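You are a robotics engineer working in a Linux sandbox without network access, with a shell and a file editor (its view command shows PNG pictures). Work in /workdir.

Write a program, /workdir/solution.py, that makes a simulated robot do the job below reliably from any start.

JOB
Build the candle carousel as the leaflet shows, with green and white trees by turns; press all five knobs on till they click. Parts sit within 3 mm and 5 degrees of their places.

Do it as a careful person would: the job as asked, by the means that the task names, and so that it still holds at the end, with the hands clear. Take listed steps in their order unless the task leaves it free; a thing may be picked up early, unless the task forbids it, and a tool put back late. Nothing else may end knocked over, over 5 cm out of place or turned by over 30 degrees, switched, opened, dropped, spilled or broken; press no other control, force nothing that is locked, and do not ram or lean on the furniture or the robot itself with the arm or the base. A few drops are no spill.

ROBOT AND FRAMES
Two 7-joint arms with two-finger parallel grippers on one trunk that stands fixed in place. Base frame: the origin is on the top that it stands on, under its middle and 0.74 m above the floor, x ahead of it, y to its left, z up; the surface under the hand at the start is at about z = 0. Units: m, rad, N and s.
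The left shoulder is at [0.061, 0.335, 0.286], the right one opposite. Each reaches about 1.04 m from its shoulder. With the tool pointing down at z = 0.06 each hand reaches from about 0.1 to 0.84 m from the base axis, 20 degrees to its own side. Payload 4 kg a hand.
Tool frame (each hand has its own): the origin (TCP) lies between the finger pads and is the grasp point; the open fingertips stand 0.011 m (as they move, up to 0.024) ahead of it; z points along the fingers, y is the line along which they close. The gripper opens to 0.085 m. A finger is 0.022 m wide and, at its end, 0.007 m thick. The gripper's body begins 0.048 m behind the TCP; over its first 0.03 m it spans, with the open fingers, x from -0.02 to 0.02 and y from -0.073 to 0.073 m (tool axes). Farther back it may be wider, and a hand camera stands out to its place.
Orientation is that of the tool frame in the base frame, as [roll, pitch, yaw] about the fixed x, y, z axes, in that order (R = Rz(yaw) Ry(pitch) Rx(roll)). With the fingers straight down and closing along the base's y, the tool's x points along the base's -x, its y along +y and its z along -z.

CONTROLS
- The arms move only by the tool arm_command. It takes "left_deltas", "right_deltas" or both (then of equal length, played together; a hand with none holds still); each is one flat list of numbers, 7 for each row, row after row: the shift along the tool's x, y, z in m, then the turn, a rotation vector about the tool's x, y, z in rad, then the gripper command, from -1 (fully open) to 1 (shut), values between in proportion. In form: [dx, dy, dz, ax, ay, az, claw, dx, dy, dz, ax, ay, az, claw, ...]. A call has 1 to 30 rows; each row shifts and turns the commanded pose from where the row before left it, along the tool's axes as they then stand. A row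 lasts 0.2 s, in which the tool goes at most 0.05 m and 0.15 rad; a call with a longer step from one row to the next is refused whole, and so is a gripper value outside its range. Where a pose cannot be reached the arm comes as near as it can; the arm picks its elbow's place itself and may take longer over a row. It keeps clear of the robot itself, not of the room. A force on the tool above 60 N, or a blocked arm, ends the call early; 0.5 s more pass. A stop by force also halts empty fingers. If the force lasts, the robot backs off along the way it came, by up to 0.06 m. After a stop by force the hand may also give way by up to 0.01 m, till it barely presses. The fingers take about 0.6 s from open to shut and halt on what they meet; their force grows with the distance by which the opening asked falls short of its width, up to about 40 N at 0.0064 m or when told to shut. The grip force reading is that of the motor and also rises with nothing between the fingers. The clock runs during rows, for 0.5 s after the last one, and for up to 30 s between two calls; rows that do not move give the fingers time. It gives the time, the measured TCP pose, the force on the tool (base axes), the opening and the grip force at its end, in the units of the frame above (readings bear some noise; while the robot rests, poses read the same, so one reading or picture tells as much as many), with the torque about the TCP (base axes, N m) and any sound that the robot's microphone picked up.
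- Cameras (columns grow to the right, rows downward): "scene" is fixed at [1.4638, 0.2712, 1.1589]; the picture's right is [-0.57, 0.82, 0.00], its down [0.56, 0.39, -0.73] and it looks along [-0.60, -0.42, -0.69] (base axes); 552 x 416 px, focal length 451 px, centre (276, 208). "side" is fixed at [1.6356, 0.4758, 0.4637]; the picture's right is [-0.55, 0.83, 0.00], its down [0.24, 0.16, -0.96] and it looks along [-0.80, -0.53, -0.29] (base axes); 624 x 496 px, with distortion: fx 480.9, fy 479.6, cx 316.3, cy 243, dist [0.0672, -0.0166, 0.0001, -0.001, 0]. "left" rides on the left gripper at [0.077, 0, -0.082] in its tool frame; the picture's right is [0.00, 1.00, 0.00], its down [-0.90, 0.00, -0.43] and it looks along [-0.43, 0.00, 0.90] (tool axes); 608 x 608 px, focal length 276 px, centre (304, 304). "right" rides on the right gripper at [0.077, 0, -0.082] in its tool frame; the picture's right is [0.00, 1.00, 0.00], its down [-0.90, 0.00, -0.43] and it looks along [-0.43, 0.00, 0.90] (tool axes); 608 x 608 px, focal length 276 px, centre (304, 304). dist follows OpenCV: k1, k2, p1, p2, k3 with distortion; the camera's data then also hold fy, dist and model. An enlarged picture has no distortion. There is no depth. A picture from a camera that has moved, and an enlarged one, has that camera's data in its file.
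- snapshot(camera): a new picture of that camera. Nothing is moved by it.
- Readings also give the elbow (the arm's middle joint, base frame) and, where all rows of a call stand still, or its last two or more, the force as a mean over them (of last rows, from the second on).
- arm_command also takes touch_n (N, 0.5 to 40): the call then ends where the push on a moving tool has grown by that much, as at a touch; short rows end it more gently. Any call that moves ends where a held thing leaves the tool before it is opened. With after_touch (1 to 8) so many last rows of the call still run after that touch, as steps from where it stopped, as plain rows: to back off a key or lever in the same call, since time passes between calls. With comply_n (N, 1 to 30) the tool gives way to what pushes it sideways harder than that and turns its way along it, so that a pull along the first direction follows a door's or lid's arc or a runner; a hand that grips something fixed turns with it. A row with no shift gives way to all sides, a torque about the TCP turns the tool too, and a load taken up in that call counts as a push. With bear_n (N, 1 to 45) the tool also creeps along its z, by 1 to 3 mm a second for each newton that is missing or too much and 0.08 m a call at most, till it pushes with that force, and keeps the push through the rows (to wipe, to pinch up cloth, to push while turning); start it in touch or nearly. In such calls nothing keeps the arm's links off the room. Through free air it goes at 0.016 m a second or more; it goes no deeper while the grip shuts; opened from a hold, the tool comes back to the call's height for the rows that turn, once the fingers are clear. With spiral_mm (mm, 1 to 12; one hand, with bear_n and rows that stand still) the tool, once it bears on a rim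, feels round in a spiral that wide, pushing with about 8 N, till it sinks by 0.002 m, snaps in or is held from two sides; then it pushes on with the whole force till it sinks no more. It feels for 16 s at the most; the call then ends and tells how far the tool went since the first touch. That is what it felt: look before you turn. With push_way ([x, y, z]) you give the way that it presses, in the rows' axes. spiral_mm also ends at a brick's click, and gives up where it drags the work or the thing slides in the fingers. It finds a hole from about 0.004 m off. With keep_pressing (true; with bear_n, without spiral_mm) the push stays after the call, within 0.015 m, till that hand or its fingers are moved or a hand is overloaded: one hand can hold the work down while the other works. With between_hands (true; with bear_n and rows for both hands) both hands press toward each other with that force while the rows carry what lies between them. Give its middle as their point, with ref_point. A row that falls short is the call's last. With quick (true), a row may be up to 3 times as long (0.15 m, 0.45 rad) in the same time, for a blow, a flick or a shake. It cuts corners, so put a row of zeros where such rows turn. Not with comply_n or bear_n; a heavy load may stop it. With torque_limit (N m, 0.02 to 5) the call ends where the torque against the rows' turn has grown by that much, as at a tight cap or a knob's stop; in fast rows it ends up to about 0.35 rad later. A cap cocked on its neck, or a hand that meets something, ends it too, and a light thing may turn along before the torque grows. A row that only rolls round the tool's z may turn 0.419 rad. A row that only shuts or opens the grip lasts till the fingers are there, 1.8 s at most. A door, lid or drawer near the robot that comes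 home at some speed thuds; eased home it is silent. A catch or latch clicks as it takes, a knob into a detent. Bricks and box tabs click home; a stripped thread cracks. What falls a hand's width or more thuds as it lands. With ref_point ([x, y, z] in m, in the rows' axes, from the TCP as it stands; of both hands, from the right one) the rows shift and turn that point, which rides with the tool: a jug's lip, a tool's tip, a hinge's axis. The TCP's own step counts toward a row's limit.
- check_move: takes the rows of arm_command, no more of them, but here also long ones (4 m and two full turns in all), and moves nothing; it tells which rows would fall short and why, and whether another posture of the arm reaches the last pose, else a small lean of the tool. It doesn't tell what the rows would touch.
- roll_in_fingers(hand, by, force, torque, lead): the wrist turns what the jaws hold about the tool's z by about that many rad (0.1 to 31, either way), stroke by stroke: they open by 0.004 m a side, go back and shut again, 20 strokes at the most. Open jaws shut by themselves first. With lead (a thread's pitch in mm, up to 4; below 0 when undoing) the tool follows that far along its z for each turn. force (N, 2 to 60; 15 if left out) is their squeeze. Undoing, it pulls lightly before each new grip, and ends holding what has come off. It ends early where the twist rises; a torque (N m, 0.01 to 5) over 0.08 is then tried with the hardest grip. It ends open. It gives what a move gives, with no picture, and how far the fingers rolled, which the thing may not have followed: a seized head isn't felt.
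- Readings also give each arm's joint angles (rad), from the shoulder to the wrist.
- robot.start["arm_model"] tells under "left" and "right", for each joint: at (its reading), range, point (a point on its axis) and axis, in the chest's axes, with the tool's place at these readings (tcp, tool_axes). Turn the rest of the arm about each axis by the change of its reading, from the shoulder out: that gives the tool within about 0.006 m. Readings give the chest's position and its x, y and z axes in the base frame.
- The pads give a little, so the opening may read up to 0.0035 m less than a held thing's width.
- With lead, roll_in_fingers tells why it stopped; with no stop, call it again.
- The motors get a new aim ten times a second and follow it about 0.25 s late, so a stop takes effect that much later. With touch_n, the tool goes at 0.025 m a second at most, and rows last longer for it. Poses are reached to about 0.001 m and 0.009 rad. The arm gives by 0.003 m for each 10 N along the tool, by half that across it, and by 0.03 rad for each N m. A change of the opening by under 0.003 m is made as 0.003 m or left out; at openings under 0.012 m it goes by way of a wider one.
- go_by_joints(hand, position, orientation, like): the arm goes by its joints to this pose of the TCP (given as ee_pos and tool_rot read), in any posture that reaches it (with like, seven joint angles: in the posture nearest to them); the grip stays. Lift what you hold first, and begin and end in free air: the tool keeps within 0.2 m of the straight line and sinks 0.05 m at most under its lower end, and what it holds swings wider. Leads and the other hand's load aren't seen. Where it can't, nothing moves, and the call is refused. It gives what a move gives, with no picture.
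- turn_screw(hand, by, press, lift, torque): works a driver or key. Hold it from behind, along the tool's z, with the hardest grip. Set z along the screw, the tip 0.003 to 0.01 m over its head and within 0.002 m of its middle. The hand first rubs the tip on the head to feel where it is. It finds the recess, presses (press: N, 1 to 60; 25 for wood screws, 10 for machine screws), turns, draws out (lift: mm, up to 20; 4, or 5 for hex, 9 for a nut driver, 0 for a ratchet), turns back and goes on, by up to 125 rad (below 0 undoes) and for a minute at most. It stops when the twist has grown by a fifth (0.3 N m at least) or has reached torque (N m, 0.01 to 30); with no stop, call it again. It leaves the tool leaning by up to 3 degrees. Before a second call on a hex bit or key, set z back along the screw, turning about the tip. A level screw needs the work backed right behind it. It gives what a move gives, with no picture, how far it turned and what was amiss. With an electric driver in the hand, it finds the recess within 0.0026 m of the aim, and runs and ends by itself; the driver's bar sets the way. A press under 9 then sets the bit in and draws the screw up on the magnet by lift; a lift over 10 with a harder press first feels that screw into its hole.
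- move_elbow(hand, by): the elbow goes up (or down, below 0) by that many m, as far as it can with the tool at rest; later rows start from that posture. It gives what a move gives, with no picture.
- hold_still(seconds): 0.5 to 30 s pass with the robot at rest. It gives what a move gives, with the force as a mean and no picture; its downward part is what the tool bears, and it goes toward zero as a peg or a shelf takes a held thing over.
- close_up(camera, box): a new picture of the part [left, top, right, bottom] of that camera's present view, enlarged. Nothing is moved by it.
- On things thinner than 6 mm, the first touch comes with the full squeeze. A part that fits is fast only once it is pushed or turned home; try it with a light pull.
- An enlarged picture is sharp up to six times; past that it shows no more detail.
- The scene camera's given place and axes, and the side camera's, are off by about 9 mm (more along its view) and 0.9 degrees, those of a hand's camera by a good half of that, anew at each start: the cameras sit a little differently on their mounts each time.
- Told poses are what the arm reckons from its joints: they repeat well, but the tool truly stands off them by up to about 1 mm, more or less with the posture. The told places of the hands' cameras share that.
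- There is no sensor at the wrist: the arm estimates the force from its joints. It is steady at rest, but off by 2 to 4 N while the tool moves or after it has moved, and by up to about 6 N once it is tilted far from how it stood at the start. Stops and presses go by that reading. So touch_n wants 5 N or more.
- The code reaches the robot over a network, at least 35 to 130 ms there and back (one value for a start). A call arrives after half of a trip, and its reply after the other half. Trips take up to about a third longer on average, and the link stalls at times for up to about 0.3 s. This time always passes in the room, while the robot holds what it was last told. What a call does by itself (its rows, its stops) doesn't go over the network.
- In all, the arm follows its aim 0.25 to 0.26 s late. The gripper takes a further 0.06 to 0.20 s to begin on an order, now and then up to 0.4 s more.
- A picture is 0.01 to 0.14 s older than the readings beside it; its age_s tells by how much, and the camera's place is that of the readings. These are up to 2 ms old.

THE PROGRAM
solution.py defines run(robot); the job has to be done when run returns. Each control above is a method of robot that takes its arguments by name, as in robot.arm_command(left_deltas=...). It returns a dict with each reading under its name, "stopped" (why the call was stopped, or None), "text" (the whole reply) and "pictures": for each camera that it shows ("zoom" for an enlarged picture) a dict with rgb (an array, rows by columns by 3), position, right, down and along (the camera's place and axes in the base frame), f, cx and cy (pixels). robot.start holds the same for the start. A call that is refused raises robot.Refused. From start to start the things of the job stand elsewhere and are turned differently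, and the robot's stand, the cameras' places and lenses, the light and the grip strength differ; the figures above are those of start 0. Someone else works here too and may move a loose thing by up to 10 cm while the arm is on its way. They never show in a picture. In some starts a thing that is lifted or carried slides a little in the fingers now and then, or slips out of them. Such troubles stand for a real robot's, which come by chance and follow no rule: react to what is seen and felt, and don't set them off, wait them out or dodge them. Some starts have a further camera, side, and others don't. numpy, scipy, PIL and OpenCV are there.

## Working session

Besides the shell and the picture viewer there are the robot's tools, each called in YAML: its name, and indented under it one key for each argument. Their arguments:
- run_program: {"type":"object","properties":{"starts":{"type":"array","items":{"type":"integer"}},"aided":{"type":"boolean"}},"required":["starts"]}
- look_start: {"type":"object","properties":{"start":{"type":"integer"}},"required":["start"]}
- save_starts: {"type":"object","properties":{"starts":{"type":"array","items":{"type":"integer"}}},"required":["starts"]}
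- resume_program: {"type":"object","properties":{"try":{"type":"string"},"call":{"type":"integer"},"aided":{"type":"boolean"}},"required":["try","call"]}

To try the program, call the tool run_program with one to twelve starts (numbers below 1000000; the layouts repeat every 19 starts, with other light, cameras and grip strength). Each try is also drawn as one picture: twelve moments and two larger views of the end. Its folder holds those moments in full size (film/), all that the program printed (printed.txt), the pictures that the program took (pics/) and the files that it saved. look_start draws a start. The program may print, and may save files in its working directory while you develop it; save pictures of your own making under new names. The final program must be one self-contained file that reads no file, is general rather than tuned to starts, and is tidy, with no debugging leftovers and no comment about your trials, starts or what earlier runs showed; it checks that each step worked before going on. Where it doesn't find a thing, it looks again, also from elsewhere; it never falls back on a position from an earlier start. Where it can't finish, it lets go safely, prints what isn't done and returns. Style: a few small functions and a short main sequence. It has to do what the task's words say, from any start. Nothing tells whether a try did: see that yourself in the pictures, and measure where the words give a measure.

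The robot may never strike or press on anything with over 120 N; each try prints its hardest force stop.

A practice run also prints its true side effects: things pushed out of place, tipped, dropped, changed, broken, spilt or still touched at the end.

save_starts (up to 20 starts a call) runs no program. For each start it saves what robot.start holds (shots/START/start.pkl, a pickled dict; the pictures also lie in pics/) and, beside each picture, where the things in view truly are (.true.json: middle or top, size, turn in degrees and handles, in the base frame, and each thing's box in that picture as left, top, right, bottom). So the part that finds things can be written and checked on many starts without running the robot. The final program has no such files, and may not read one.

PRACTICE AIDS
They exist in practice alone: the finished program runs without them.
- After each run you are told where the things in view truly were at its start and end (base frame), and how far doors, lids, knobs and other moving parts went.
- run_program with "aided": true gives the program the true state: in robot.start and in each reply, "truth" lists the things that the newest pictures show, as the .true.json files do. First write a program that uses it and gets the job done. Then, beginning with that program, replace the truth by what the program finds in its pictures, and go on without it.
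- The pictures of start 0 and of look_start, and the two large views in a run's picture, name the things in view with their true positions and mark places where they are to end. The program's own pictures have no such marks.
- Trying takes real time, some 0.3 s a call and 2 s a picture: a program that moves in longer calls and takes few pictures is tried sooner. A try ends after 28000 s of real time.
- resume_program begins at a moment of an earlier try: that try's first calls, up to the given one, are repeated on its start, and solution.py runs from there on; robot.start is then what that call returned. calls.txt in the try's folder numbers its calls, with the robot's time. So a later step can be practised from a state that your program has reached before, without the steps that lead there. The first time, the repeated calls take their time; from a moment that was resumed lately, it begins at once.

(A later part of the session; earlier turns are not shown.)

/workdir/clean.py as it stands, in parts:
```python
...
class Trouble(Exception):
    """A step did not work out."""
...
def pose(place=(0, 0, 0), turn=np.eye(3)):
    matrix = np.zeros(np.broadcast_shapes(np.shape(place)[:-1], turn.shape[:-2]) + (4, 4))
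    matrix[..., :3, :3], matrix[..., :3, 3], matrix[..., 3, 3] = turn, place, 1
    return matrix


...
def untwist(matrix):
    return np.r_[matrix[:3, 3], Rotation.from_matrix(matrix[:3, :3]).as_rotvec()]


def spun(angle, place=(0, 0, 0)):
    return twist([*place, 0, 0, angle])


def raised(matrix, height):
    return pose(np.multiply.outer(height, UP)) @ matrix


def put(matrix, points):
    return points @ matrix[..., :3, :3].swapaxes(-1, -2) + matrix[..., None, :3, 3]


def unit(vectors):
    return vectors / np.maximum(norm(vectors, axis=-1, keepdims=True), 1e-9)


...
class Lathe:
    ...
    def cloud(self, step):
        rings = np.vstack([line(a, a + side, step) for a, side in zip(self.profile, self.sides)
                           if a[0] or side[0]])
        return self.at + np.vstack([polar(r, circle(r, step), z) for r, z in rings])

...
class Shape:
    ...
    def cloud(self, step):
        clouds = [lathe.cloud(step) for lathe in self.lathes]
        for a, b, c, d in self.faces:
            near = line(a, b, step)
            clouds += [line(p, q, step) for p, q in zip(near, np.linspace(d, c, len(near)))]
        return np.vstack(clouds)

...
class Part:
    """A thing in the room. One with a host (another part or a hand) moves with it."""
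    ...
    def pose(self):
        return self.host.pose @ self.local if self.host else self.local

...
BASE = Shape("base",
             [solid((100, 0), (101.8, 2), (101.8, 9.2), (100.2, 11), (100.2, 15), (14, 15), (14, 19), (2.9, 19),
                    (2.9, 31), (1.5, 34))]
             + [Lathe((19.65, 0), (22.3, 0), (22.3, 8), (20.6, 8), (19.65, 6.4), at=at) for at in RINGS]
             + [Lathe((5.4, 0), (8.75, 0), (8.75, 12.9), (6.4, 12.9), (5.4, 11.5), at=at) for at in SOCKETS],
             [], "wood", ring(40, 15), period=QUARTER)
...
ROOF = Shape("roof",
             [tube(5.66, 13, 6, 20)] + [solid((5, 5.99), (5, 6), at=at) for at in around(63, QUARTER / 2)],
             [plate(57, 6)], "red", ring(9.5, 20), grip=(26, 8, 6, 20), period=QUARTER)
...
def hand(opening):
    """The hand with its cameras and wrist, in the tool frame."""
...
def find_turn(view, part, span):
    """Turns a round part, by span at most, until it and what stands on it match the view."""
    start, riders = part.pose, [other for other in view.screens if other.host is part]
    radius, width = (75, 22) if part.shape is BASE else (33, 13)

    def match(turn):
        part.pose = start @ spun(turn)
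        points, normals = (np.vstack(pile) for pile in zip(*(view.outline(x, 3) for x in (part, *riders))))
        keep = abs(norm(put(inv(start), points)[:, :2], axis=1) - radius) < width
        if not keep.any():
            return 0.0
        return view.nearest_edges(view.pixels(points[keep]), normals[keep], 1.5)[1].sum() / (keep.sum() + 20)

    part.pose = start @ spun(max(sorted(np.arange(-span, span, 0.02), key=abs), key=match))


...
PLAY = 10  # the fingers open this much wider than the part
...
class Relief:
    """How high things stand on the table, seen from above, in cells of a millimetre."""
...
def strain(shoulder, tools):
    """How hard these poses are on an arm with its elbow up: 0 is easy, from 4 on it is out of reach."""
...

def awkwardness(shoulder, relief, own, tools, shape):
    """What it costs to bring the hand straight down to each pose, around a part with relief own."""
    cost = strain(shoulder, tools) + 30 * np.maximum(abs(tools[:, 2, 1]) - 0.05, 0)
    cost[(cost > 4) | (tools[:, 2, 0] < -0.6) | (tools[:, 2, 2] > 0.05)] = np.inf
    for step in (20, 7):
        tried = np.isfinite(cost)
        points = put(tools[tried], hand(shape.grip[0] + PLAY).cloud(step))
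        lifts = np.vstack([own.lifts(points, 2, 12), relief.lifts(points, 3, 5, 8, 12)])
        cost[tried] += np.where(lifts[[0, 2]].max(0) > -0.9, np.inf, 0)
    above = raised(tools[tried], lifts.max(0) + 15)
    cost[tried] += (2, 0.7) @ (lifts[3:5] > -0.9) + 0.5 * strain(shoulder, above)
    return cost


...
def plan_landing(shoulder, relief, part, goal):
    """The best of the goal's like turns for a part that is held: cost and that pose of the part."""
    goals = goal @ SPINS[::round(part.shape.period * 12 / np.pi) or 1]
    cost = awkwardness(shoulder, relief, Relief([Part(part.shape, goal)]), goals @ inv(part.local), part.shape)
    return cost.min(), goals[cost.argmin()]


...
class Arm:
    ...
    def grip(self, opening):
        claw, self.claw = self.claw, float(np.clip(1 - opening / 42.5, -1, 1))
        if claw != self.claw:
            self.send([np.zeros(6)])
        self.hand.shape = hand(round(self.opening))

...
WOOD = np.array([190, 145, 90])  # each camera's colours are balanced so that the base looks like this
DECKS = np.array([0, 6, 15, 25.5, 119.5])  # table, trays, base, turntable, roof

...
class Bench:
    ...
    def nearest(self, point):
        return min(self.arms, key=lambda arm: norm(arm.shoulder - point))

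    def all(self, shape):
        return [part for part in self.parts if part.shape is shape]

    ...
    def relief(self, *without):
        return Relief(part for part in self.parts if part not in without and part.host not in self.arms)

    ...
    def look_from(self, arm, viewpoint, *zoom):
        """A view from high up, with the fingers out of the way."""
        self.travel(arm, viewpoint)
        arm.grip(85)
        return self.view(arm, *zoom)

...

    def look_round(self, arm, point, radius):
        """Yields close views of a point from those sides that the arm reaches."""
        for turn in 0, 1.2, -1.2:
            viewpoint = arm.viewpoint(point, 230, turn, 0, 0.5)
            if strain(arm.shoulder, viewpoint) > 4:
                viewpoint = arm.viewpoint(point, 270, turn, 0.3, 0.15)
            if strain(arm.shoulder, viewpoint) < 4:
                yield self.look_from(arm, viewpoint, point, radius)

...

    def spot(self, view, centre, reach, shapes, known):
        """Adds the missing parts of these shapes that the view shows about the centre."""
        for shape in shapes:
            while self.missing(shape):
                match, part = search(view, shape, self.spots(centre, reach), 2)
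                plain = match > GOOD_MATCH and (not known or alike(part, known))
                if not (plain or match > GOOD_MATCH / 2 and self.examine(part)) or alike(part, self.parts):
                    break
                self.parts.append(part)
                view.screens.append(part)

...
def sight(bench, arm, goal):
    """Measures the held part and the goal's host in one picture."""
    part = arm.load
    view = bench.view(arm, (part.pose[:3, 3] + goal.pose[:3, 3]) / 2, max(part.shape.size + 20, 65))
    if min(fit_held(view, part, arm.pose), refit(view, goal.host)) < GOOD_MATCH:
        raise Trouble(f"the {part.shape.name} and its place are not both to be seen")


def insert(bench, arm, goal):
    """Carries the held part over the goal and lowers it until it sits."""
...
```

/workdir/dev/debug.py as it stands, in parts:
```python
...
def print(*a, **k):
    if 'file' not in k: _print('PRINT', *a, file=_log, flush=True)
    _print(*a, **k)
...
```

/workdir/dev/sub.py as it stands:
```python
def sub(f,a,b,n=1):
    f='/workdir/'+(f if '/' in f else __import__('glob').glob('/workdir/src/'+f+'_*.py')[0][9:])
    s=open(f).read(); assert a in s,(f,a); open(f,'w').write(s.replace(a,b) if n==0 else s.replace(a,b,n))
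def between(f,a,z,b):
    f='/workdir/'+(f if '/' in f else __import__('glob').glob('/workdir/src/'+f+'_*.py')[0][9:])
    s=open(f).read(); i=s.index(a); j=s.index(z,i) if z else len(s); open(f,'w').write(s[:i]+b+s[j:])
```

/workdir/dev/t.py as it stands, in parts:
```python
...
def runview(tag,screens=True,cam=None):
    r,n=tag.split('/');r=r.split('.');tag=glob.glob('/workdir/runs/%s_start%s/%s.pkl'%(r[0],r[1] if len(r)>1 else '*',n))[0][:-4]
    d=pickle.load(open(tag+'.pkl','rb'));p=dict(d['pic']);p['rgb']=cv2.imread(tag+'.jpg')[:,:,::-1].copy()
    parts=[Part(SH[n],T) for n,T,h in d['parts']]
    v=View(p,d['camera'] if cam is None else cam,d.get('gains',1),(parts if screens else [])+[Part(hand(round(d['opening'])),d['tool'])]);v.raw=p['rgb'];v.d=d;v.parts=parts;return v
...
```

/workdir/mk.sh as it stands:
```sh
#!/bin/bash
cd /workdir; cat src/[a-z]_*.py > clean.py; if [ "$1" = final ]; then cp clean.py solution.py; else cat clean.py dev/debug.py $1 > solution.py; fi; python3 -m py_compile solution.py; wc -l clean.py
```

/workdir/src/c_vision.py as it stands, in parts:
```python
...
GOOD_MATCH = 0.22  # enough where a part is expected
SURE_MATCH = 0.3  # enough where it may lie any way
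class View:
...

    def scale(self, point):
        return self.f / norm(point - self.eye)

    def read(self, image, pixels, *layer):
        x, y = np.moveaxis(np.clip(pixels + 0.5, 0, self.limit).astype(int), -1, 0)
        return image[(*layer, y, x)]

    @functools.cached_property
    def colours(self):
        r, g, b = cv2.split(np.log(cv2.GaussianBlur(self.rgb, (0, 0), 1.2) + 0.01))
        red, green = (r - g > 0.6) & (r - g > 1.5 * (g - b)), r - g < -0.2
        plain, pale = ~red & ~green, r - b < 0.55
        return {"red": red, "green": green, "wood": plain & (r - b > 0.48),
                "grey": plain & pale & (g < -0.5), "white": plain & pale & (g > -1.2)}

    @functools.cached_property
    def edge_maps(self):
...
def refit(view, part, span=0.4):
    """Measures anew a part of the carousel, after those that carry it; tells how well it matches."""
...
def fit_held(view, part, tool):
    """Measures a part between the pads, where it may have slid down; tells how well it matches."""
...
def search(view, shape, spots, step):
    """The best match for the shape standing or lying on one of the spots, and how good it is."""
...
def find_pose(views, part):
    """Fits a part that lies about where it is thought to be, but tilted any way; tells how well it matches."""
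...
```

```bash
cd /workdir; cat src/g_*.py; cat dev/debug.py; cat dev/x3.py; cat ev lg
```

```text
# ---------------------------------------------------------------- handling

HOVER = 22  # a held part waits this far above its seat while the camera looks at both
TIGHT = {KNOB: 4.5, TOP_KNOB: 4.5, FAN: 25}  # these may stay so far above their seats until they are pressed
PUSHES = 18, 28, 40, 40
TRIES = 6


def clearance(bench, tool, *carried):
    """How far the tool must rise from this pose for these things on it to be above all that is near."""
    points = put(tool, np.vstack([put(part.local, part.shape.cloud(4)) for part in carried]))
    return max(bench.relief().lifts(points, 4)[0], 0)


def choose(bench, parts, goal):
    """The arm, part and grasp that bring one of the parts to the goal pose most easily, or None."""
    bound, best = 20.0, None
    for part in sorted(parts, key=lambda part: norm(part.middle - goal[:3, 3])):
        relief = bench.relief(part)
        for arm in sorted(bench.arms, key=lambda arm: norm(arm.shoulder - part.middle)):
            cost, grasp = plan_transfer(arm.shoulder, relief, part, goal, bound)
            if grasp is not None:
                bound, best = cost - 1.5, (arm, part, grasp)
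    return best


def centred(local):
    """A part's pose in the tool frame once the pads have pushed its axis into the plane between them."""
    axis = local[:3, 2]
    lean = Rotation.from_rotvec(np.cross(axis, unit(axis * (1, 0, 1)))).as_matrix()
    return pose(local[:3, 3] * (1, 0, 1), lean @ local[:3, :3])


def reach_around(bench, arm, part, grasp):
    """Looks at the part from above, goes down around it and grips it."""
    width, hold, expected = part.shape.grip[0], inv(part.pose) @ grasp, part.middle
    height = clearance(bench, grasp, Part(hand(width + PLAY), np.eye(4))) + 15
    arm.grip(width + PLAY)
    bench.travel(arm, raised(grasp, height))
    view = bench.view(arm, part.middle, part.shape.size + 25)
    if locate(view, part, 10, looseness(part)) < GOOD_MATCH:
        raise Trouble(f"the {part.shape.name} is not where it was")
    grasp = part.pose @ hold
    if norm(part.middle - expected) > 3 and bench.relief(part).lifts(put(grasp, arm.hand.shape.cloud(4)), 1) > 0:
        raise Trouble(f"there is no room for the fingers beside the {part.shape.name}")
    arm.move(raised(grasp, height), raised(grasp, height - 8), pause=1)
    if arm.lower(grasp, 5):
        arm.grip(0)
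        if abs(arm.opening - width) < 2.5:
            return
    back_off(bench, arm, part)
    raise Trouble(f"the fingers did not get hold of the {part.shape.name}")


def back_off(bench, arm, part):
    """Opens the fingers around the part and lifts the hand clear."""
    arm.grip(part.shape.grip[0] + PLAY)
    arm.move(raised(arm.pose, clearance(bench, arm.pose, arm.hand) + 15))


def take(bench, arm, part, grasp):
    reach_around(bench, arm, part, grasp)
    arm.load, arm.origin = part, part.pose
    if part.shape is PILLAR and part.pose[2, 2] > 0.99 and len(bench.all(HOLDER)) < 4:
        bench.parts.append(Part(HOLDER, part.pose, bench.one(SMALL_TRAY)))
    part.attach(arm, arm.pose @ centred(inv(arm.pose) @ part.pose))


def set_down(bench, arm, place):
    """Puts the held part down loose, in this pose or one like it."""
    cost, landing = plan_landing(arm.shoulder, bench.relief(), arm.load, place)
    tool = (landing if cost < np.inf else place) @ inv(arm.load.local)
    bench.travel(arm, raised(tool, clearance(bench, tool, arm.hand, arm.load) + 15))
    if arm.lower(raised(tool, 12), 5):
        arm.lower(raised(tool, -0.5), 1.5)
    back_off(bench, arm, arm.unload())


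def free_places(bench, part):
    """Yields poses for putting the part down on a tray with room about it: standing, leaning, then lying."""
    shape, relief = part.shape, bench.relief(part)
    spots = np.vstack([bench.spots(bench.one(tray).middle, 110) for tray in HOMES])[::29]
    spots = spots[spots[:, 2] > 5]
    spots = spots[np.argsort(norm(spots - part.middle, axis=1))]
    tilts = shape.lies if shape is PILLAR else (0, 20, *shape.lies[-1:])
    for tilt, share, turn in itertools.product(tilts, (0.1, 0.6), (0, -1.2, 1.2)):
        rest = spun(turn) @ resting_poses(shape, tilt, 5)[0]
        free = spots[relief.lifts(put(pose(spots) @ rest, shape.cloud(8)), 25)[0] < 1]
        if len(free):
            yield pose(free[int(share * len(free))]) @ rest


def stage(bench, parts, goal):
    """Moves one of the parts to a pose from which it can be brought to the goal; gives the plan for that."""
    for part in parts:
        for place in free_places(bench, part):
            plan = choose(bench, [part], place)
            if plan and choose(bench, [Part(part.shape, place)], goal):
                take(bench, *plan)
                set_down(bench, plan[0], place)
                return bench.examine(part) and choose(bench, [part], goal)
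    return None


def sight(bench, arm, goal):
    """Measures the held part and the goal's host in one picture."""
    part = arm.load
    view = bench.view(arm, (part.pose[:3, 3] + goal.pose[:3, 3]) / 2, max(part.shape.size + 20, 65))
    if min(fit_held(view, part, arm.pose), refit(view, goal.host)) < GOOD_MATCH:
        raise Trouble(f"the {part.shape.name} and its place are not both to be seen")


def insert(bench, arm, goal):
    """Carries the held part over the goal and lowers it until it sits."""
    part = arm.load
    cost, goal.pose = plan_landing(arm.shoulder, bench.relief(), part, goal.pose)
    if cost == np.inf:
        raise Trouble(f"the {part.shape.name} is held the wrong way")
    tool = goal.pose @ inv(part.local)
    entry = max(clearance(bench, tool, part), 8)
    bench.travel(arm, raised(tool, entry + HOVER))
    for _ in range(3):
        sight(bench, arm, goal)
        tool = goal.pose @ inv(part.local)
        arm.move(raised(tool, entry + HOVER), raised(tool, entry + 6), pause=1)
        arm.move(raised(tool, entry + 3), pause=1)
        arm.heard = ""
        arm.lower(raised(tool, -0.7), 1.5)
        for force in PUSHES:
            if part.shape is FAN and not seated(part, goal):
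                arm.bear(tool, force)
        if "snap" in arm.heard or seated(part, goal):
            return
        arm.move(raised(tool, entry + HOVER))
    raise Trouble(f"the {part.shape.name} does not go into its place")


def seated(part, goal):
    return -4 < part.pose[2, 3] - goal.pose[2, 3] < TIGHT.get(part.shape, 2.5)


def press(bench, arm, part, goal):
    """Bears down with the fingertips, harder and harder, until a knob clicks or the fan is down."""
    opening, aside = (11, 0) if part.shape is FAN else (0, 3.5)
    top = put(goal.pose, 2 * part.shape.middle)[0]
    tool = tool_pose([*top, arm.bearing(top), 0, 0]) @ pose((0, aside, -fingertip(opening)))
    above = raised(tool, part.pose[2, 3] - goal.pose[2, 3] + 16)
    for force in PUSHES:
        if "snap" in arm.heard:
            return True
        bench.travel(arm, above)
        arm.grip(opening)
        arm.bear(tool, force)
        down = part.shape is FAN and arm.pose[2, 3] < tool[2, 3] + 2
        arm.move(above)
        if down:
            return True
    return "snap" in arm.heard


def confirm(bench, arm, part, goal):
    """Checks in a picture that the part sits at the goal, and looks from other sides if it seems not to."""
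    radius = max(part.shape.size + 25, 65)
    for view in itertools.chain([bench.view(arm, goal.middle, radius)], bench.look_round(arm, goal.middle, radius)):
        part.pose = goal.pose
        if refit(view, part) > GOOD_MATCH and norm(part.middle - goal.middle) < 3:
            return
    part.attach(None, part.pose)
    raise Trouble(f"the {part.shape.name} does not sit in its place")


def find_tip(bench, arm, shape, roof, place):
    """Measures a tip that stands out of the roof, before a held part hides it; gives its pose on the roof."""
    tip = Part(shape, roof.pose @ pose(place), roof)
    for view in bench.look_round(arm, tip.middle, 100):
        if refit(view, tip) > GOOD_MATCH:
            return tip.local
    raise Trouble(f"the {shape.name} is not to be seen")


def fetch(bench, goal):
    """Brings a part to the goal, first of all one that lies in the way; gives the arm and the part."""
    loose, centre = bench.loose(goal.shape), bench.one(BASE).middle
    for part in loose:
        if norm((part.middle - goal.middle)[:2]) < 3 and part.pose[2, 2] > 0.99 and seated(part, goal):
            return bench.nearest(part.middle), part
    if not loose:
        raise Trouble(f"no {goal.shape.name} is to be seen")
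    parts = [part for part in loose if norm((part.middle - centre)[:2]) < 110] or loose
    plan = choose(bench, parts, goal.pose) or stage(bench, parts, goal.pose)
    if not plan:
        raise Trouble(f"no {goal.shape.name} lies so that it can be put in place")
    arm, part, _ = plan
    take(bench, *plan)
    insert(bench, arm, goal)
    back_off(bench, arm, arm.unload())
    return arm, part


def install(bench, shape, host, seat):
    """Puts a part of this shape into its seat on the host and makes sure that it is home."""
    goal = Part(shape, host.pose @ seat, host)
    arm, part = fetch(bench, goal)
    fast = shape not in TIGHT or press(bench, arm, part, goal)
    part.attach(host, part.pose)
    confirm(bench, arm, part, goal)
    if not fast:
        print(f"not done: one {shape.name} is in its place but could not be pressed home")
    return part


def let_go(bench):
    for arm in bench.arms:
        if arm.load:
            set_down(bench, arm, arm.origin)


def persist(bench, step, *details):
    """Does a step. Whenever it goes amiss, lets go, looks at everything anew and does it again."""
    for attempt in range(TRIES):
        try:
            if attempt:
                let_go(bench)
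                bench.survey()
            return step(bench, *details)
        except Trouble as trouble:
            print(trouble)
    raise Trouble(f"a step went amiss {TRIES} times")


def swing(bench, turntable, aim):
    """Turns the turntable by its shaft until it stands at this angle to the base."""
    arm = bench.left
    for _ in range(3):
        angle = wrapped(aim - untwist(turntable.local)[5])
        if abs(angle) < 0.05:
            return
        bearing = arm.bearing(turntable.middle)
        grasp = tool_pose([*put(turntable.pose, 124 * UP)[0], bearing - angle / 2, 0, 0])
        reach_around(bench, arm, turntable, grasp)
        shaft = pose(arm.pose[:3, 3])
        arm.move(*(shaft @ spun(angle * share) @ inv(shaft) @ arm.pose for share in (0.5, 1)))
        turntable.pose = turntable.pose @ spun(angle)
        back_off(bench, arm, turntable)
        refit(bench.view(arm, turntable.middle, 100), turntable, 0.6)


def plant_trees(bench, turntable):
    """Fills the two pegs that the right hand reaches best, turns the turntable round and fills the others."""
    start = round(untwist(turntable.local)[5] / QUARTER) * QUARTER
    pegs = sorted(PEGS, key=lambda peg: norm(put(turntable.pose, peg)[0] - bench.right.shoulder))
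    for pair in pegs[:2], pegs[2:]:
        for peg in pair:
            persist(bench, install, GREEN_TREE if abs(peg[0]) > 1 else WHITE_TREE, turntable, pose(peg))
        persist(bench, swing, turntable, start + np.pi)


def build(bench):
    """The leaflet's steps, in their order."""
    persist(bench, Bench.survey)
    base = bench.one(BASE)
    turntable = persist(bench, install, TURNTABLE, base, pose(19 * UP))
    plant_trees(bench, turntable)
    for socket in SOCKETS:
        persist(bench, install, PILLAR, base, pose(socket + 2.5 * UP))
    for place in RINGS:
        persist(bench, install, CANDLE, base, pose(place))
    roof = persist(bench, install, ROOF, base, pose(113.5 * UP))
    for hole in around(63, QUARTER / 2, 6):
        persist(bench, install, KNOB, roof, persist(bench, find_tip, bench.right, PILLAR_TIP, roof, hole))
    fan = persist(bench, install, FAN, roof, persist(bench, find_tip, bench.left, SPINDLE, roof, 27.9 * UP))
    persist(bench, install, TOP_KNOB, fan, pose(24.6 * UP))


def withdraw(bench):
    """Puts down what is held and takes both hands away."""
    for step in (lambda: let_go(bench), *(functools.partial(bench.fly, arm, arm.rest) for arm in bench.arms)):
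        try:
            step()
        except (Trouble, bench.left.robot.Refused) as trouble:
            print(trouble)


def run(robot):
    bench = Bench(robot)
    try:
        bench.prepare()
        build(bench)
    except (Trouble, robot.Refused) as trouble:
        print(f"stopped, as {trouble}")
    withdraw(bench)
    for shape in KIT:
        left = bench.missing(shape) + len(bench.loose(shape))
        if left:
            print(f"not done: {left} x {shape.name}")


# ======== development hooks (not part of the final file)
import pickle as _pk, time as _tm, traceback as _tb, sys as _sys
_log = open('log.txt', 'w'); _n = [0]; _t0 = _tm.time(); _last = {}
def note(*a): print(*a, file=_log, flush=True)
def _d(T): return '%s tilt %.1f dir %.0f yaw %.1f' % (T[:3, 3].round(1).tolist(), np.degrees(np.arccos(np.clip(T[2, 2], -1, 1))), np.degrees(np.arctan2(T[1, 2], T[0, 2])), np.degrees(np.arctan2(T[1, 0], T[0, 0])))
def _s(T): x = state_of(T); return '%s %s' % (x[:3].round(1).tolist(), np.degrees(x[3:]).round(1).tolist())
_view = Bench.view
def _v(self, arm, *a, **k):
    keep = {}; pic0 = arm.picture
    def pic(*a, **k): keep['p'] = pic0(*a, **k); return keep['p']
    arm.picture = pic
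    try: v = _view(self, arm, *a, **k)
    finally: del arm.picture
    _n[0] += 1; v.tag = 'v%03d' % _n[0]; p = keep['p']
    cv2.imwrite(v.tag + '.jpg', p['rgb'][:, :, ::-1], [cv2.IMWRITE_JPEG_QUALITY, 97, cv2.IMWRITE_JPEG_SAMPLING_FACTOR, cv2.IMWRITE_JPEG_SAMPLING_FACTOR_444])
    v.info = dict(pic={k: x for k, x in p.items() if k != 'rgb'}, camera=v.camera, gains=arm.gains, tool=arm.pose, opening=arm.opening, arm=arm.name, parts=[(q.shape.name, q.pose, q.host in self.arms) for q in self.parts], fits=[], truth=_last.get('truth'))
    _pk.dump(v.info, open(v.tag + '.pkl', 'wb')); note(v.tag, arm.name, 'by', _sys._getframe(1).f_code.co_name, 'zoom %.1f' % (p['f'] / 275.8), 'real %.0f' % (_tm.time() - _t0), 'MB', __import__('resource').getrusage(0).ru_maxrss // 1024)
    return v
Bench.view = _v
def _truth(part):
    best = None
    for t in _last.get('truth') or []:
        if part.shape.name.split()[-1] in t['name'] and 'centre' in t:
            e = part.middle - np.array(t['centre']) * 1e3
            if best is None or norm(e) < norm(best[0]): best = e, t
    return '' if best is None else 'TRUE err %s tilt %s yaw %s' % (best[0].round(1).tolist(), best[1]['tilt'], best[1]['yaw'])
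def _rec(view, part, before, m, what):
    view.info['fits'].append((part.shape.name, before, part.pose, m)); _pk.dump(view.info, open(view.tag + '.pkl', 'wb'))
    note('   ', what, view.tag, part.shape.name, 'm %.2f' % m + (' tint %.2f' % view.tint(part)[0] if part.shape.core is not None else ''), _d(part.pose), 'moved', (part.pose[:3, 3] - before[:3, 3]).round(1).tolist(), _truth(part))
_locate = locate
def locate(view, part, *a, **k):
    before = part.pose.copy(); m = _locate(view, part, *a, **k)
    if _sys._getframe(1).f_code.co_name not in ('<lambda>', 'refit', 'fit_held'): _rec(view, part, before, m, 'locate')
    return m
_fh = fit_held
def fit_held(view, part, tool):
    before = part.pose.copy(); m = _fh(view, part, tool); _rec(view, part, before, m, 'held'); return m
_search = search
def search(view, shape, *a, **k):
    t = _tm.time(); m, part = _search(view, shape, *a, **k)
    if part: _rec(view, part, part.pose, m, 'search %.1fs' % (_tm.time() - t))
    else: note('    search', shape.name, 'nothing')
    return m, part
_choose = choose
def choose(bench, parts, goal):
    t = _tm.time(); r = _choose(bench, parts, goal); note('CHOOSE', parts and parts[0].shape.name, 'goal', _d(goal), r and (r[0].name, _d(r[1].pose), 'grasp', _s(r[2])), '%.1fs' % (_tm.time() - t)); return r
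_refit = refit
def refit(view, part, *a):
    before = part.local.copy(); m = _refit(view, part, *a); _rec(view, part, part.pose @ inv(part.local) @ before, m, 'refit'); return m
_find_turn = find_turn
def find_turn(view, part, span):
    before = part.pose; _find_turn(view, part, span); note('    turn', view.tag, '%.1f' % np.degrees(untwist(inv(before) @ part.pose)[5]), _d(part.pose), _truth(part))
_print = print
def print(*a, **k):
    if 'file' not in k: _print('PRINT', *a, file=_log, flush=True)
    _print(*a, **k)
_SH = {s.name: s for s in list(globals().values()) if isinstance(s, Shape)}
_STATE = None; _calls = [0]; _done = [0]
_install = install
def install(bench, shape, host, seat, *a, **k):
    if _STATE:
        for p in bench.all(shape):
            if p.host and norm(p.pose[:3, 3] - (host.pose @ seat)[:3, 3]) < 8: return p
    part = _install(bench, shape, host, seat, *a, **k)
    H = lambda p: p.host if p.host is None or p.host in bench.parts else p.host.host
    st = dict(parts=[(p.shape.name, (inv(H(p).pose) @ p.pose if p.host else p.local).tolist(), bench.parts.index(H(p)) if p.host else None) for p in bench.parts], arms=[(a.mount.tolist(), a.gains.tolist(), a.claw) for a in bench.arms], lens={a.name: {k: a.lens[k] for k in ('f', 'cx', 'cy')} for a in bench.arms}, shoulders=[a.shoulder.tolist() for a in bench.arms])
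    open('state_%d.txt' % _calls[0], 'w').write(repr(st).replace('np.float64', 'float')); note('DONE', shape.name, 'call', _calls[0], _truth(part))
    return part
_prepare = Bench.prepare
def _p(self):
    if not _STATE: return _prepare(self)
    self.parts = [Part(_SH[n], np.array(T)) for n, T, h in _STATE['parts']]
    for p, (n, T, h) in zip(self.parts, _STATE['parts']): p.host = None if h is None else self.parts[h]
    for a, (m, g, c), sh in zip(self.arms, _STATE['arms'], _STATE['shoulders']): a.mount, a.gains, a.claw, a.shoulder = np.array(m), np.array(g), c, np.array(sh); a.hand.shape = hand(round(a.opening))
Bench.prepare = _p
_read = Arm.read
def _r(self, reply):
    if reply.get('truth'): _last['truth'] = reply['truth']
    return _read(self, reply)
Arm.read = _r
_send = Arm.send
def _sd(self, moves, **o):
    aim = self.pose
    for m in moves: aim = aim @ twist(m)
    try: ok = _send(self, moves, **o)
    except Trouble: note('  SLIP at', _s(self.pose), self.reply['stopped']); raise
    r = self.reply
    std = ('stopped', 'text', 't', 'pictures', 'truth', 'chest position', 'chest axes')
    extra = {k: v for k, v in r.items() if k not in std and not k.startswith(('left', 'right', 'stop'))}
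    note(' ', self.name[0], 't%.0f' % r['t'], len(moves), o or '', _s(self.pose), 'err', (self.pose[:3, 3] - aim[:3, 3]).round(1).tolist(), 'F', r[self.name + '_force'], 'w %.1f' % self.opening, 'q', np.round(r[self.name + '_joint angles'], 1).tolist(), (r['stopped'] or '').replace('the force on the tool changed by as much as was asked', 'touch').replace('the commanded pose', 'cmd')[:150], extra or '', 'by', _sys._getframe(3 if _sys._getframe(1).f_code.co_name == '<genexpr>' else 2).f_code.co_name)
    return ok
Arm.send = _sd
_ls = least_squares
def least_squares(*a, **k):
    r = _ls(*a, **k); note('RESID n %d max %.1f rms %.2f' % (len(r.fun), abs(r.fun).max(), r.fun.std())); return r
_cal = Bench.calibrate
def _c(self, arm, base):
    m = arm.mount; ok = _cal(self, arm, base); note('CAL', arm.name, (untwist(inv(m) @ arm.mount) * [1, 1, 1, 1e3, 1e3, 1e3]).round(1).tolist(), _d(base.pose), _truth(base), 'gains', arm.gains.round(2), ok); return ok
_fp = find_pose
def find_pose(views, part):
    t = _tm.time(); before = part.pose; m = _fp(views, part)
    for v in views: _rec(v, part, before, m, 'POSE %.0fs' % (_tm.time() - t))
    return m
Bench.calibrate = _c
_run = run
def run(robot):
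    if _STATE:
        robot.start.setdefault('pictures', {}); robot.start.setdefault('chest position', [0, 0, 0]); robot.start.setdefault('arm_model', {k: dict(point=[[0, 0, 0]] * 2) for k in ('left', 'right')})
        for k, l in _STATE['lens'].items(): robot.start['pictures'][k] = dict(l, rgb=np.zeros((608, 608, 3)), position=[0, 0, 0], right=[1, 0, 0], down=[0, 1, 0], along=[0, 0, 1])
        robot.start.update({k: v for k, v in robot.hold_still(seconds=0.5).items() if k != 'pictures'})
    for name in ('snapshot', 'close_up', 'arm_command', 'go_by_joints', 'hold_still'):
        def wrap(f):
            def g(**k):
                r = f(**k); _calls[0] += 1
                if r.get('truth'): _last['truth'] = r['truth']
                return r
            return g
        try: setattr(robot, name, wrap(getattr(robot, name)))
        except Exception as e: note('nowrap', e)
    try: _run(robot)
    except Exception: note(_tb.format_exc()); print(_tb.format_exc()[-300:])
    note('real', _tm.time() - _t0)
# forced drops (development only)
import random as _rnd
_CHANCE = {'turntable': .5, 'green tree': .25, 'white tree': .25, 'pillar': .25, 'candle': .25, 'roof': .5, 'knob': .25, 'fan': .5, 'top knob': .5}
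_armed = [False]; _seen = set()
_inst2 = install
def install(bench, shape, host, seat):
    key = shape.name, len([p for p in bench.all(shape) if p.host])
    if key not in _seen: _seen.add(key); _armed[0] = _rnd.random() < _CHANCE[shape.name]
    return _inst2(bench, shape, host, seat)
_send2 = Arm.send
def _sd2(self, moves, **o):
    if _armed[0] and self.load and len(moves) > 9 and not o:
        _armed[0] = False; k = _rnd.randint(1, int(len(moves) * .8))
        _send2(self, moves[:k]); part, self.load = self.load, None
        note('FORCED DROP', part.shape.name, _d(part.pose), 'call', _calls[0])
        self.grip(part.shape.grip[0] + 6); self.send([np.zeros(6)] * 2); self.load = part; self.claw = 1.0
        return _send2(self, [np.zeros(6)])
    return _send2(self, moves, **o)
Arm.send = _sd2
TRIES = 4
#!/bin/bash
# ev RUN START : events
grep -E "PRINT|^real|Trace|Error|FORCED|POSE|heard" /workdir/runs/$1_start$2/log.txt | sed -E "s/.*\{'heard': (.*)\}.*/heard \1/; s/ moved \[[^]]*\]//; s/ tint [0-9.]*//; s/ yaw [-0-9.]*//g; s/\.0\b//g; s/, / /g; s/  */ /g" | grep -v slipped | awk '/POSE/{k=$0; sub(/v[0-9]+/,"",k); if(k==p) next; p=k} {print}' | cut -c1-${3:-150}
#!/bin/bash
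# lg RUN START FROM_PATTERN [N]
sed -n "/$3/,\$p" /workdir/runs/$1_start$2/log.txt | sed 's/moved \[0.0, 0.0, 0.0\]//; s/ q \[[^]]*\]//; s/-0\.0\b/0/g; s/\.0\b//g; s/, / /g; s/  */ /g' | head -${4:-1000} | cut -c1-${5:-260}
```

```bash
cd /workdir; cp -r src src_bak_021; cat dev/sub.py; PYTHONPATH=dev python3 - <<'EOF'
from sub import *
# 1 nudges
sub('g','''    for _ in range(3):
        sight(bench, arm, goal)
        tool = goal.pose @ inv(part.local)
''','''    for nudge in NUDGES:
        ray = sight(bench, arm, goal)
        tool = pose(nudge * unit(ray * (1, 1, 0))) @ goal.pose @ inv(part.local)
''')
sub('g','''PUSHES = 18''','''NUDGES = 0, 0, 2, -2, 4, -4  # along the line of sight, where a picture tells least
PUSHES = 18''')
# 3 wider sight
between('g','def sight(','def insert(','''def sight(bench, arm, goal):
    """Measures the held part and the goal's host in one picture; gives the line of sight."""
    part = arm.load
    for radius in max(part.shape.size + 20, 65), 170:
        view = bench.view(arm, (part.pose[:3, 3] + goal.pose[:3, 3]) / 2, radius)
        if min(fit_held(view, part, arm.pose), refit(view, goal.host)) > GOOD_MATCH:
            return part.middle - view.eye
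    raise Trouble(f"the {part.shape.name} and its place are not both to be seen")


''')
# 7
sub('g','(0.1, 0.6), (0, -1.2, 1.2)):','(0.1, 0.6), (-1.2, 1.2, 0)):')
# 2
between('d','def awkwardness(','@functools.cache\ndef grasps','''def awkwardness(shoulder, relief, own, tools, shape, slack=0):
    """What it costs to bring the hand straight down to each pose, around a part with relief own.

    With a slack of 1, poses pass that are just over the limits."""
    cost = strain(shoulder, tools) + 30 * np.maximum(abs(tools[:, 2, 1]) - 0.05, 0)
    cost[(cost > 4 + 1.5 * slack) | (tools[:, 2, 0] < -0.6 - 0.1 * slack) | (tools[:, 2, 2] > 0.05 + 0.1 * slack)] = np.inf
    for step in (20, 7):
        tried = np.isfinite(cost)
        points = put(tools[tried], hand(shape.grip[0] + PLAY).cloud(step))
        lifts = np.vstack([own.lifts(points, 2 - slack, 12), relief.lifts(points, 3 - 2 * slack, 3, 5, 8, 12)])
        cost[tried] += np.where(lifts[[0, 2]].max(0) > 1.4 * slack - 0.9, np.inf, 0)
    above = raised(tools[tried], lifts.max(0) + 15)
    cost[tried] += (6, 2, 0.7) @ (lifts[3:6] > -0.9) + 0.5 * strain(shoulder, above)
    return cost


''')
sub('d','''    cost = awkwardness(shoulder, relief, Relief([Part(part.shape, goal)]), goals @ inv(part.local), part.shape)
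''','''    cost = awkwardness(shoulder, relief, Relief([Part(part.shape, goal)]), goals @ inv(part.local), part.shape, 1)
''')
# 5
between('f','    def look_round(','    def spot(','''    def look_round(self, first, point, radius):
        """Yields close views of a point from those sides that this hand reaches, then the other."""
        for arm, turn in itertools.product(sorted(self.arms, key=lambda arm: arm is not first), (0, 1.2, -1.2)):
            viewpoint = arm.viewpoint(point, 230, turn, 0, 0.5)
            if strain(arm.shoulder, viewpoint) > 4:
                viewpoint = arm.viewpoint(point, 270, turn, 0.3, 0.15)
            if strain(arm.shoulder, viewpoint) < 4:
                yield self.look_from(arm, viewpoint, point, radius)

    def examine(self, part):
        """Finds from close by how a part lies; tells whether it is there at all."""
        views = self.look_round(self.nearest(part.middle), part.middle, max(3 * part.shape.size, 60))
        views = list(itertools.islice(views, 3))
        return bool(views) and find_pose(views, part) > SURE_MATCH

''')
# 6
sub('f','DECKS = np.array([0, 6, 15, 25.5, 119.5])  # table, trays, base, turntable, roof','DECKS = np.array([0, 6, 15, 25.5, 30.3, 32, 119.5])  # table, trays, base, turntable, candles, roof')
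sub('f','''                match, part = search(view, shape, self.spots(centre, reach), 2)
''','''                spots = self.spots(centre, reach)
                for other in self.all(shape):
                    spots = spots[norm((spots - other.middle)[:, :2], axis=1) > 14]
                match, part = search(view, shape, spots, 2)
''')
EOF
sed -n '/def fit_held/,/^def looseness/p' src/c_vision.py; cat dev/s4.py; cat dev/t.py
```

```text
def sub(f,a,b,n=1):
    f='/workdir/'+(f if '/' in f else __import__('glob').glob('/workdir/src/'+f+'_*.py')[0][9:])
    s=open(f).read(); assert a in s,(f,a); open(f,'w').write(s.replace(a,b) if n==0 else s.replace(a,b,n))
def between(f,a,z,b):
    f='/workdir/'+(f if '/' in f else __import__('glob').glob('/workdir/src/'+f+'_*.py')[0][9:])
    s=open(f).read(); i=s.index(a); j=s.index(z,i) if z else len(s); open(f,'w').write(s[:i]+b+s[j:])
def fit_held(view, part, tool):
    """Measures a part between the pads, where it may have slid down; tells how well it matches."""
    start, slides = part.pose, np.outer(np.arange(0, 15, 0.5), -UP)
    part.pose = pose(slides[view.sweep(part, slides, 0.35).argmax()]) @ start
    match, slid = fit([view], part, (0.2, 0.2, 3, 0.015, 0.015, 0.02), pose(tool[:3, 3]))[0], part.pose
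    part.pose = start
    firm = locate(view, part, 4, (0.7, 0.3, 0.3, 0.01, 0.02, 0.02), tool)
    shift = norm(put(part.pose @ inv(start), tool[:3, 3]) - tool[:3, 3])
    if match < firm * (1.15 if shift < 1.3 else 0.85):
        return firm
    part.pose = slid
    return match


def looseness(part):
from t import *
import collections
from reg import cases
from multiprocessing import Pool
def one(tag):
    v=runview(tag);n,B,T,m=v.d['fits'][0]
    part=min((p for p in v.parts if p.shape.name==n),key=lambda p:norm(p.pose-B));row=[]
    for fake in (0,1.5,4,9):
        part.pose=raised(B,fake);m=fit_held(v,part,v.d['tool']);e=(part.pose-T)[:3,3];row.append((norm(e[:2]),e[2],m))
    return tag,n,np.array(row)
if __name__=='__main__':
    by=collections.defaultdict(list)
    for tag,n,row in Pool(2).map(one,[t for s in (1,2,3,6,7,8) for t,w in cases('019',s) if w=='sight']):
        by[n].append(row)
        if row[0,0]>.4 or row[:,0].max()>1.5: print(tag,n,row.ravel())
    for n in by: a=np.array(by[n]);print(n,'lat',a[:,:,0].mean(0),'max',a[:,:,0].max(0),'z',a[:,:,1].mean(0),'m min',a[:,:,2].min(0))
import sys,pickle,glob,time,json
src=''.join(open(f).read() for f in sorted(glob.glob('/workdir/src/[a-z]_*.py')))
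import os
if open('/workdir/dev/sol.py').read()!=src: open('/workdir/dev/sol.%d'%os.getpid(),'w').write(src);os.replace('/workdir/dev/sol.%d'%os.getpid(),'/workdir/dev/sol.py')
sys.path.insert(0,'/workdir/dev');sys.path.insert(0,'/workdir')
from sol import *
np.set_printoptions(precision=2,suppress=True,linewidth=200)
CAL=pickle.load(open('/workdir/dev/cal0.pkl','rb'))
for k in CAL: CAL[k]=CAL[k].copy();CAL[k][:3,3]*=1e3
def oldview(tag,arm=None,screens=(),hand_too=True):
    d=pickle.load(open('/workdir/'+tag+'.pkl','rb'));d['rgb']=cv2.imread('/workdir/'+tag+'.png')[:,:,::-1].copy()
    cam=pose(np.array(d['position'])*1e3,Rotation.from_matrix(np.column_stack([d['right'],d['down'],d['along']])).as_matrix())
    if arm: cam=cam@CAL[arm]
    sc=list(screens)
    if 'p' in d and hand_too: sc.append(Part(hand(round(d.get('w',.085)*1e3)),pose(np.array(d['p'])*1e3,d['R'])))
    v=View(d,cam,sc);v.rgb=d['rgb'];v.d=d;return v
def draw(v,parts,k=1):
    im=cv2.resize(v.raw,None,fx=k,fy=k,interpolation=cv2.INTER_CUBIC)
    for p in parts:
        P,n=v.outline(p,4)
        if len(P)==0: continue
        u=v.pixels(P);d,w=v.nearest_edges(u,n,1)
        for a,b in zip(u,w): cv2.circle(im,tuple(np.round(((a+.5)*k-.5)*16).astype(int)),12,(0,255,255) if b>0.1 else (255,0,255),-1,cv2.LINE_AA,4)
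    return im
def show(ims,cols=3,scale=1,out='/workdir/pics/m.png'):
    ims=[cv2.resize(i,None,fx=scale,fy=scale,interpolation=cv2.INTER_AREA) if scale!=1 else i for i in ims]
    while len(ims)%cols: ims.append(np.zeros_like(ims[0]))
    cv2.imwrite(out,np.vstack([np.hstack(ims[i:i+cols]) for i in range(0,len(ims),cols)])[:,:,::-1])
def desc(T): 
    return '%s tilt %.1f dir %.0f yaw %.1f'%(T[:3,3].round(2),np.degrees(np.arccos(np.clip(T[2,2],-1,1))),np.degrees(np.arctan2(T[1,2],T[0,2])),np.degrees(np.arctan2(T[1,0],T[0,0])))

SH={s.name:s for s in globals().values() if isinstance(s,Shape)}
def runview(tag,screens=True,cam=None):
    r,n=tag.split('/');r=r.split('.');tag=glob.glob('/workdir/runs/%s_start%s/%s.pkl'%(r[0],r[1] if len(r)>1 else '*',n))[0][:-4]
    d=pickle.load(open(tag+'.pkl','rb'));p=dict(d['pic']);p['rgb']=cv2.imread(tag+'.jpg')[:,:,::-1].copy()
    parts=[Part(SH[n],T) for n,T,h in d['parts']]
    v=View(p,d['camera'] if cam is None else cam,d.get('gains',1),(parts if screens else [])+[Part(hand(round(d['opening'])),d['tool'])]);v.raw=p['rgb'];v.d=d;v.parts=parts;return v
def rectify(v,x0,x1,y0,y1,z,k=1):
    X,Y=np.meshgrid(np.arange(x1,x0,-1/k),np.arange(y1,y0,-1/k),indexing='ij')
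    u=v.pixels(np.stack([X,Y,0*X+z],-1)).astype(np.float32)
    return cv2.remap(v.raw,u,None,cv2.INTER_LINEAR)
```

```bash
cd /workdir; grep -h "held.* roof" runs/019_start*/log.txt runs/020_start*/log.txt | cut -c1-130 | head -20; echo; grep -H "held.* roof" runs/021_start*/log.txt | cut -c1-190
```

```text
    held v070 roof m 0.49 tint 1.00 [556.4, 81.2, 190.4] tilt 0.2 dir 177 yaw 3.8 moved [-0.0, 0.4, -0.3] TRUE err [0.4, 0.2, -0.6
    held v062 roof m 0.56 tint 1.00 [607.5, 54.1, 190.8] tilt 0.3 dir -68 yaw 0.0 moved [-0.5, -0.0, -0.1] TRUE err [-0.5, 0.1, -0
    held v062 roof m 0.53 tint 1.00 [624.8, 3.2, 190.2] tilt 0.6 dir -16 yaw 94.7 moved [-0.0, -0.3, 0.0] TRUE err [-0.1, 0.1, -0.
    held v076 roof m 0.53 tint 1.00 [538.5, 66.6, 191.2] tilt 0.2 dir -120 yaw -99.4 moved [-0.2, 0.2, -0.2] TRUE err [0.4, -0.4, 

runs/021_start12/log.txt:    held v120 roof m 0.22 tint 0.93 [522.2, 24.9, 191.8] tilt 0.4 dir -46 yaw 2.6 moved [-0.0, -0.5, -0.1] TRUE err [-0.8, -1.1, -0.2] tilt 0 yaw -4.0
runs/021_start12/log.txt:    held v127 roof m 0.53 tint 0.79 [523.1, 24.1, 191.1] tilt 0.1 dir -147 yaw 2.3 moved [0.0, -0.1, -0.4] TRUE err [0.1, -0.9, 0.1] tilt 0 yaw 2.0
runs/021_start16/log.txt:    held v094 roof m 0.50 tint 1.00 [565.5, 134.9, 190.9] tilt 0.0 dir 127 yaw -94.0 moved [-0.1, 0.2, -0.2] TRUE err [-0.5, 0.9, -0.1] tilt 0 yaw -4.0
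runs/021_start5/log.txt:    held v177 roof m 0.52 tint 1.00 [619.9, -19.0, 191.5] tilt 0.1 dir 40 yaw 90.5 moved [-0.0, -0.3, -0.3] TRUE err [-0.1, -0.0, -0.5] tilt 0 yaw 90.0
```

```bash
cd /workdir; PYTHONPATH=dev python3 - <<'EOF'
from sub import *
sub('c','''    """Turns a round part, by span at most, until it and what stands on it match the view."""''','''    """Turns a part about its axis, by span at most, until it and what stands on it match the view."""''')
sub('c','''    radius, width = (75, 22) if part.shape is BASE else (33, 13)''','''    radius, width = (75, 22) if part.shape in (BASE, ROOF) else (33, 13)''')
sub('c','''    """Measures a part between the pads, where it may have slid down; tells how well it matches."""
''','''    """Measures a part between the pads, where it may have turned or slid down; tells how well it matches."""
    if part.shape is ROOF:
        find_turn(view, part, 0.3)
''')
EOF
cd dev; cat > s10.py <<'EOF'
from t import *
tags=['021.12/v120','021.12/v127','021.16/v094','021.5/v177','020.1/v070','020.2/v062','020.4/v062']
import re
for tag in tags:
    try: v=runview(tag)
    except Exception as e: print(tag,e); continue
    n,B,T,m=v.d['fits'][0]
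    if n!='roof': print(tag,n);continue
    part=min((p for p in v.parts if p.shape.name==n),key=lambda p:norm(p.pose-B));row=[]
    for turn,sh in ((0,(0,0,0)),(.12,(0,0,0)),(-.2,(0,0,0)),(0,(0,0,3)),(.1,(1,1,0)),(0,(0,0,6))):
        part.pose=pose(sh)@B@spun(turn);t=time.time();m=fit_held(v,part,v.d['tool']);e=(part.pose-T)[:3,3];row.append('%.1f %.1f %.1f° m%.2f'%(norm(e[:2]),e[2],np.degrees(untwist(inv(T)@part.pose)[5]),m))
    print(tag,' | '.join(row),'%.1fs'%(time.time()-t))
EOF
python3 s10.py
```

```text
021.12/v120 0.0 -0.2 -6.9° m0.51 | 0.0 -0.2 -6.9° m0.51 | 0.0 -0.2 -6.9° m0.51 | 0.2 -0.3 -6.9° m0.48 | 0.1 -0.2 -6.8° m0.50 | 0.5 -0.6 -3.6° m0.25 0.4s
021.12/v127 0.0 0.0 -0.0° m0.53 | 0.0 0.0 -0.0° m0.53 | 0.0 0.0 -0.0° m0.53 | 0.0 -0.1 -0.0° m0.53 | 0.0 0.0 -0.0° m0.52 | 0.1 -0.1 0.0° m0.52 0.4s
021.16/v094 0.0 -0.0 -0.0° m0.50 | 0.0 -0.0 -0.0° m0.50 | 0.0 -0.0 -0.0° m0.50 | 0.0 -0.0 0.0° m0.50 | 0.1 -0.0 0.0° m0.49 | 0.0 -0.0 0.0° m0.50 0.4s
021.5/v177 0.0 0.0 -0.0° m0.51 | 0.0 0.0 -0.0° m0.51 | 0.0 0.0 -0.0° m0.51 | 0.0 -0.1 0.0° m0.52 | 0.0 -0.0 -0.0° m0.51 | 0.0 -0.1 0.0° m0.52 0.4s
020.1/v070 0.0 0.0 -0.0° m0.48 | 0.0 0.0 -0.0° m0.48 | 0.0 0.0 -0.0° m0.48 | 0.0 -0.0 0.0° m0.48 | 0.0 0.0 0.0° m0.48 | 0.0 -0.0 -0.0° m0.48 0.4s
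020.2/v062 0.0 0.0 0.0° m0.56 | 0.0 0.0 0.0° m0.56 | 0.0 0.0 0.0° m0.56 | 0.0 0.1 -0.0° m0.54 | 0.2 0.0 0.0° m0.53 | 0.0 0.1 -0.0° m0.54 0.4s
020.4/v062 0.0 -0.0 -0.0° m0.53 | 0.0 -0.0 -0.0° m0.53 | 0.0 -0.0 -0.0° m0.53 | 0.1 0.0 0.0° m0.52 | 0.0 0.0 -0.0° m0.53 | 0.1 0.0 0.0° m0.52 0.4s
```

```bash
cd /workdir; ./mk.sh
```

```text
1308 clean.py
```

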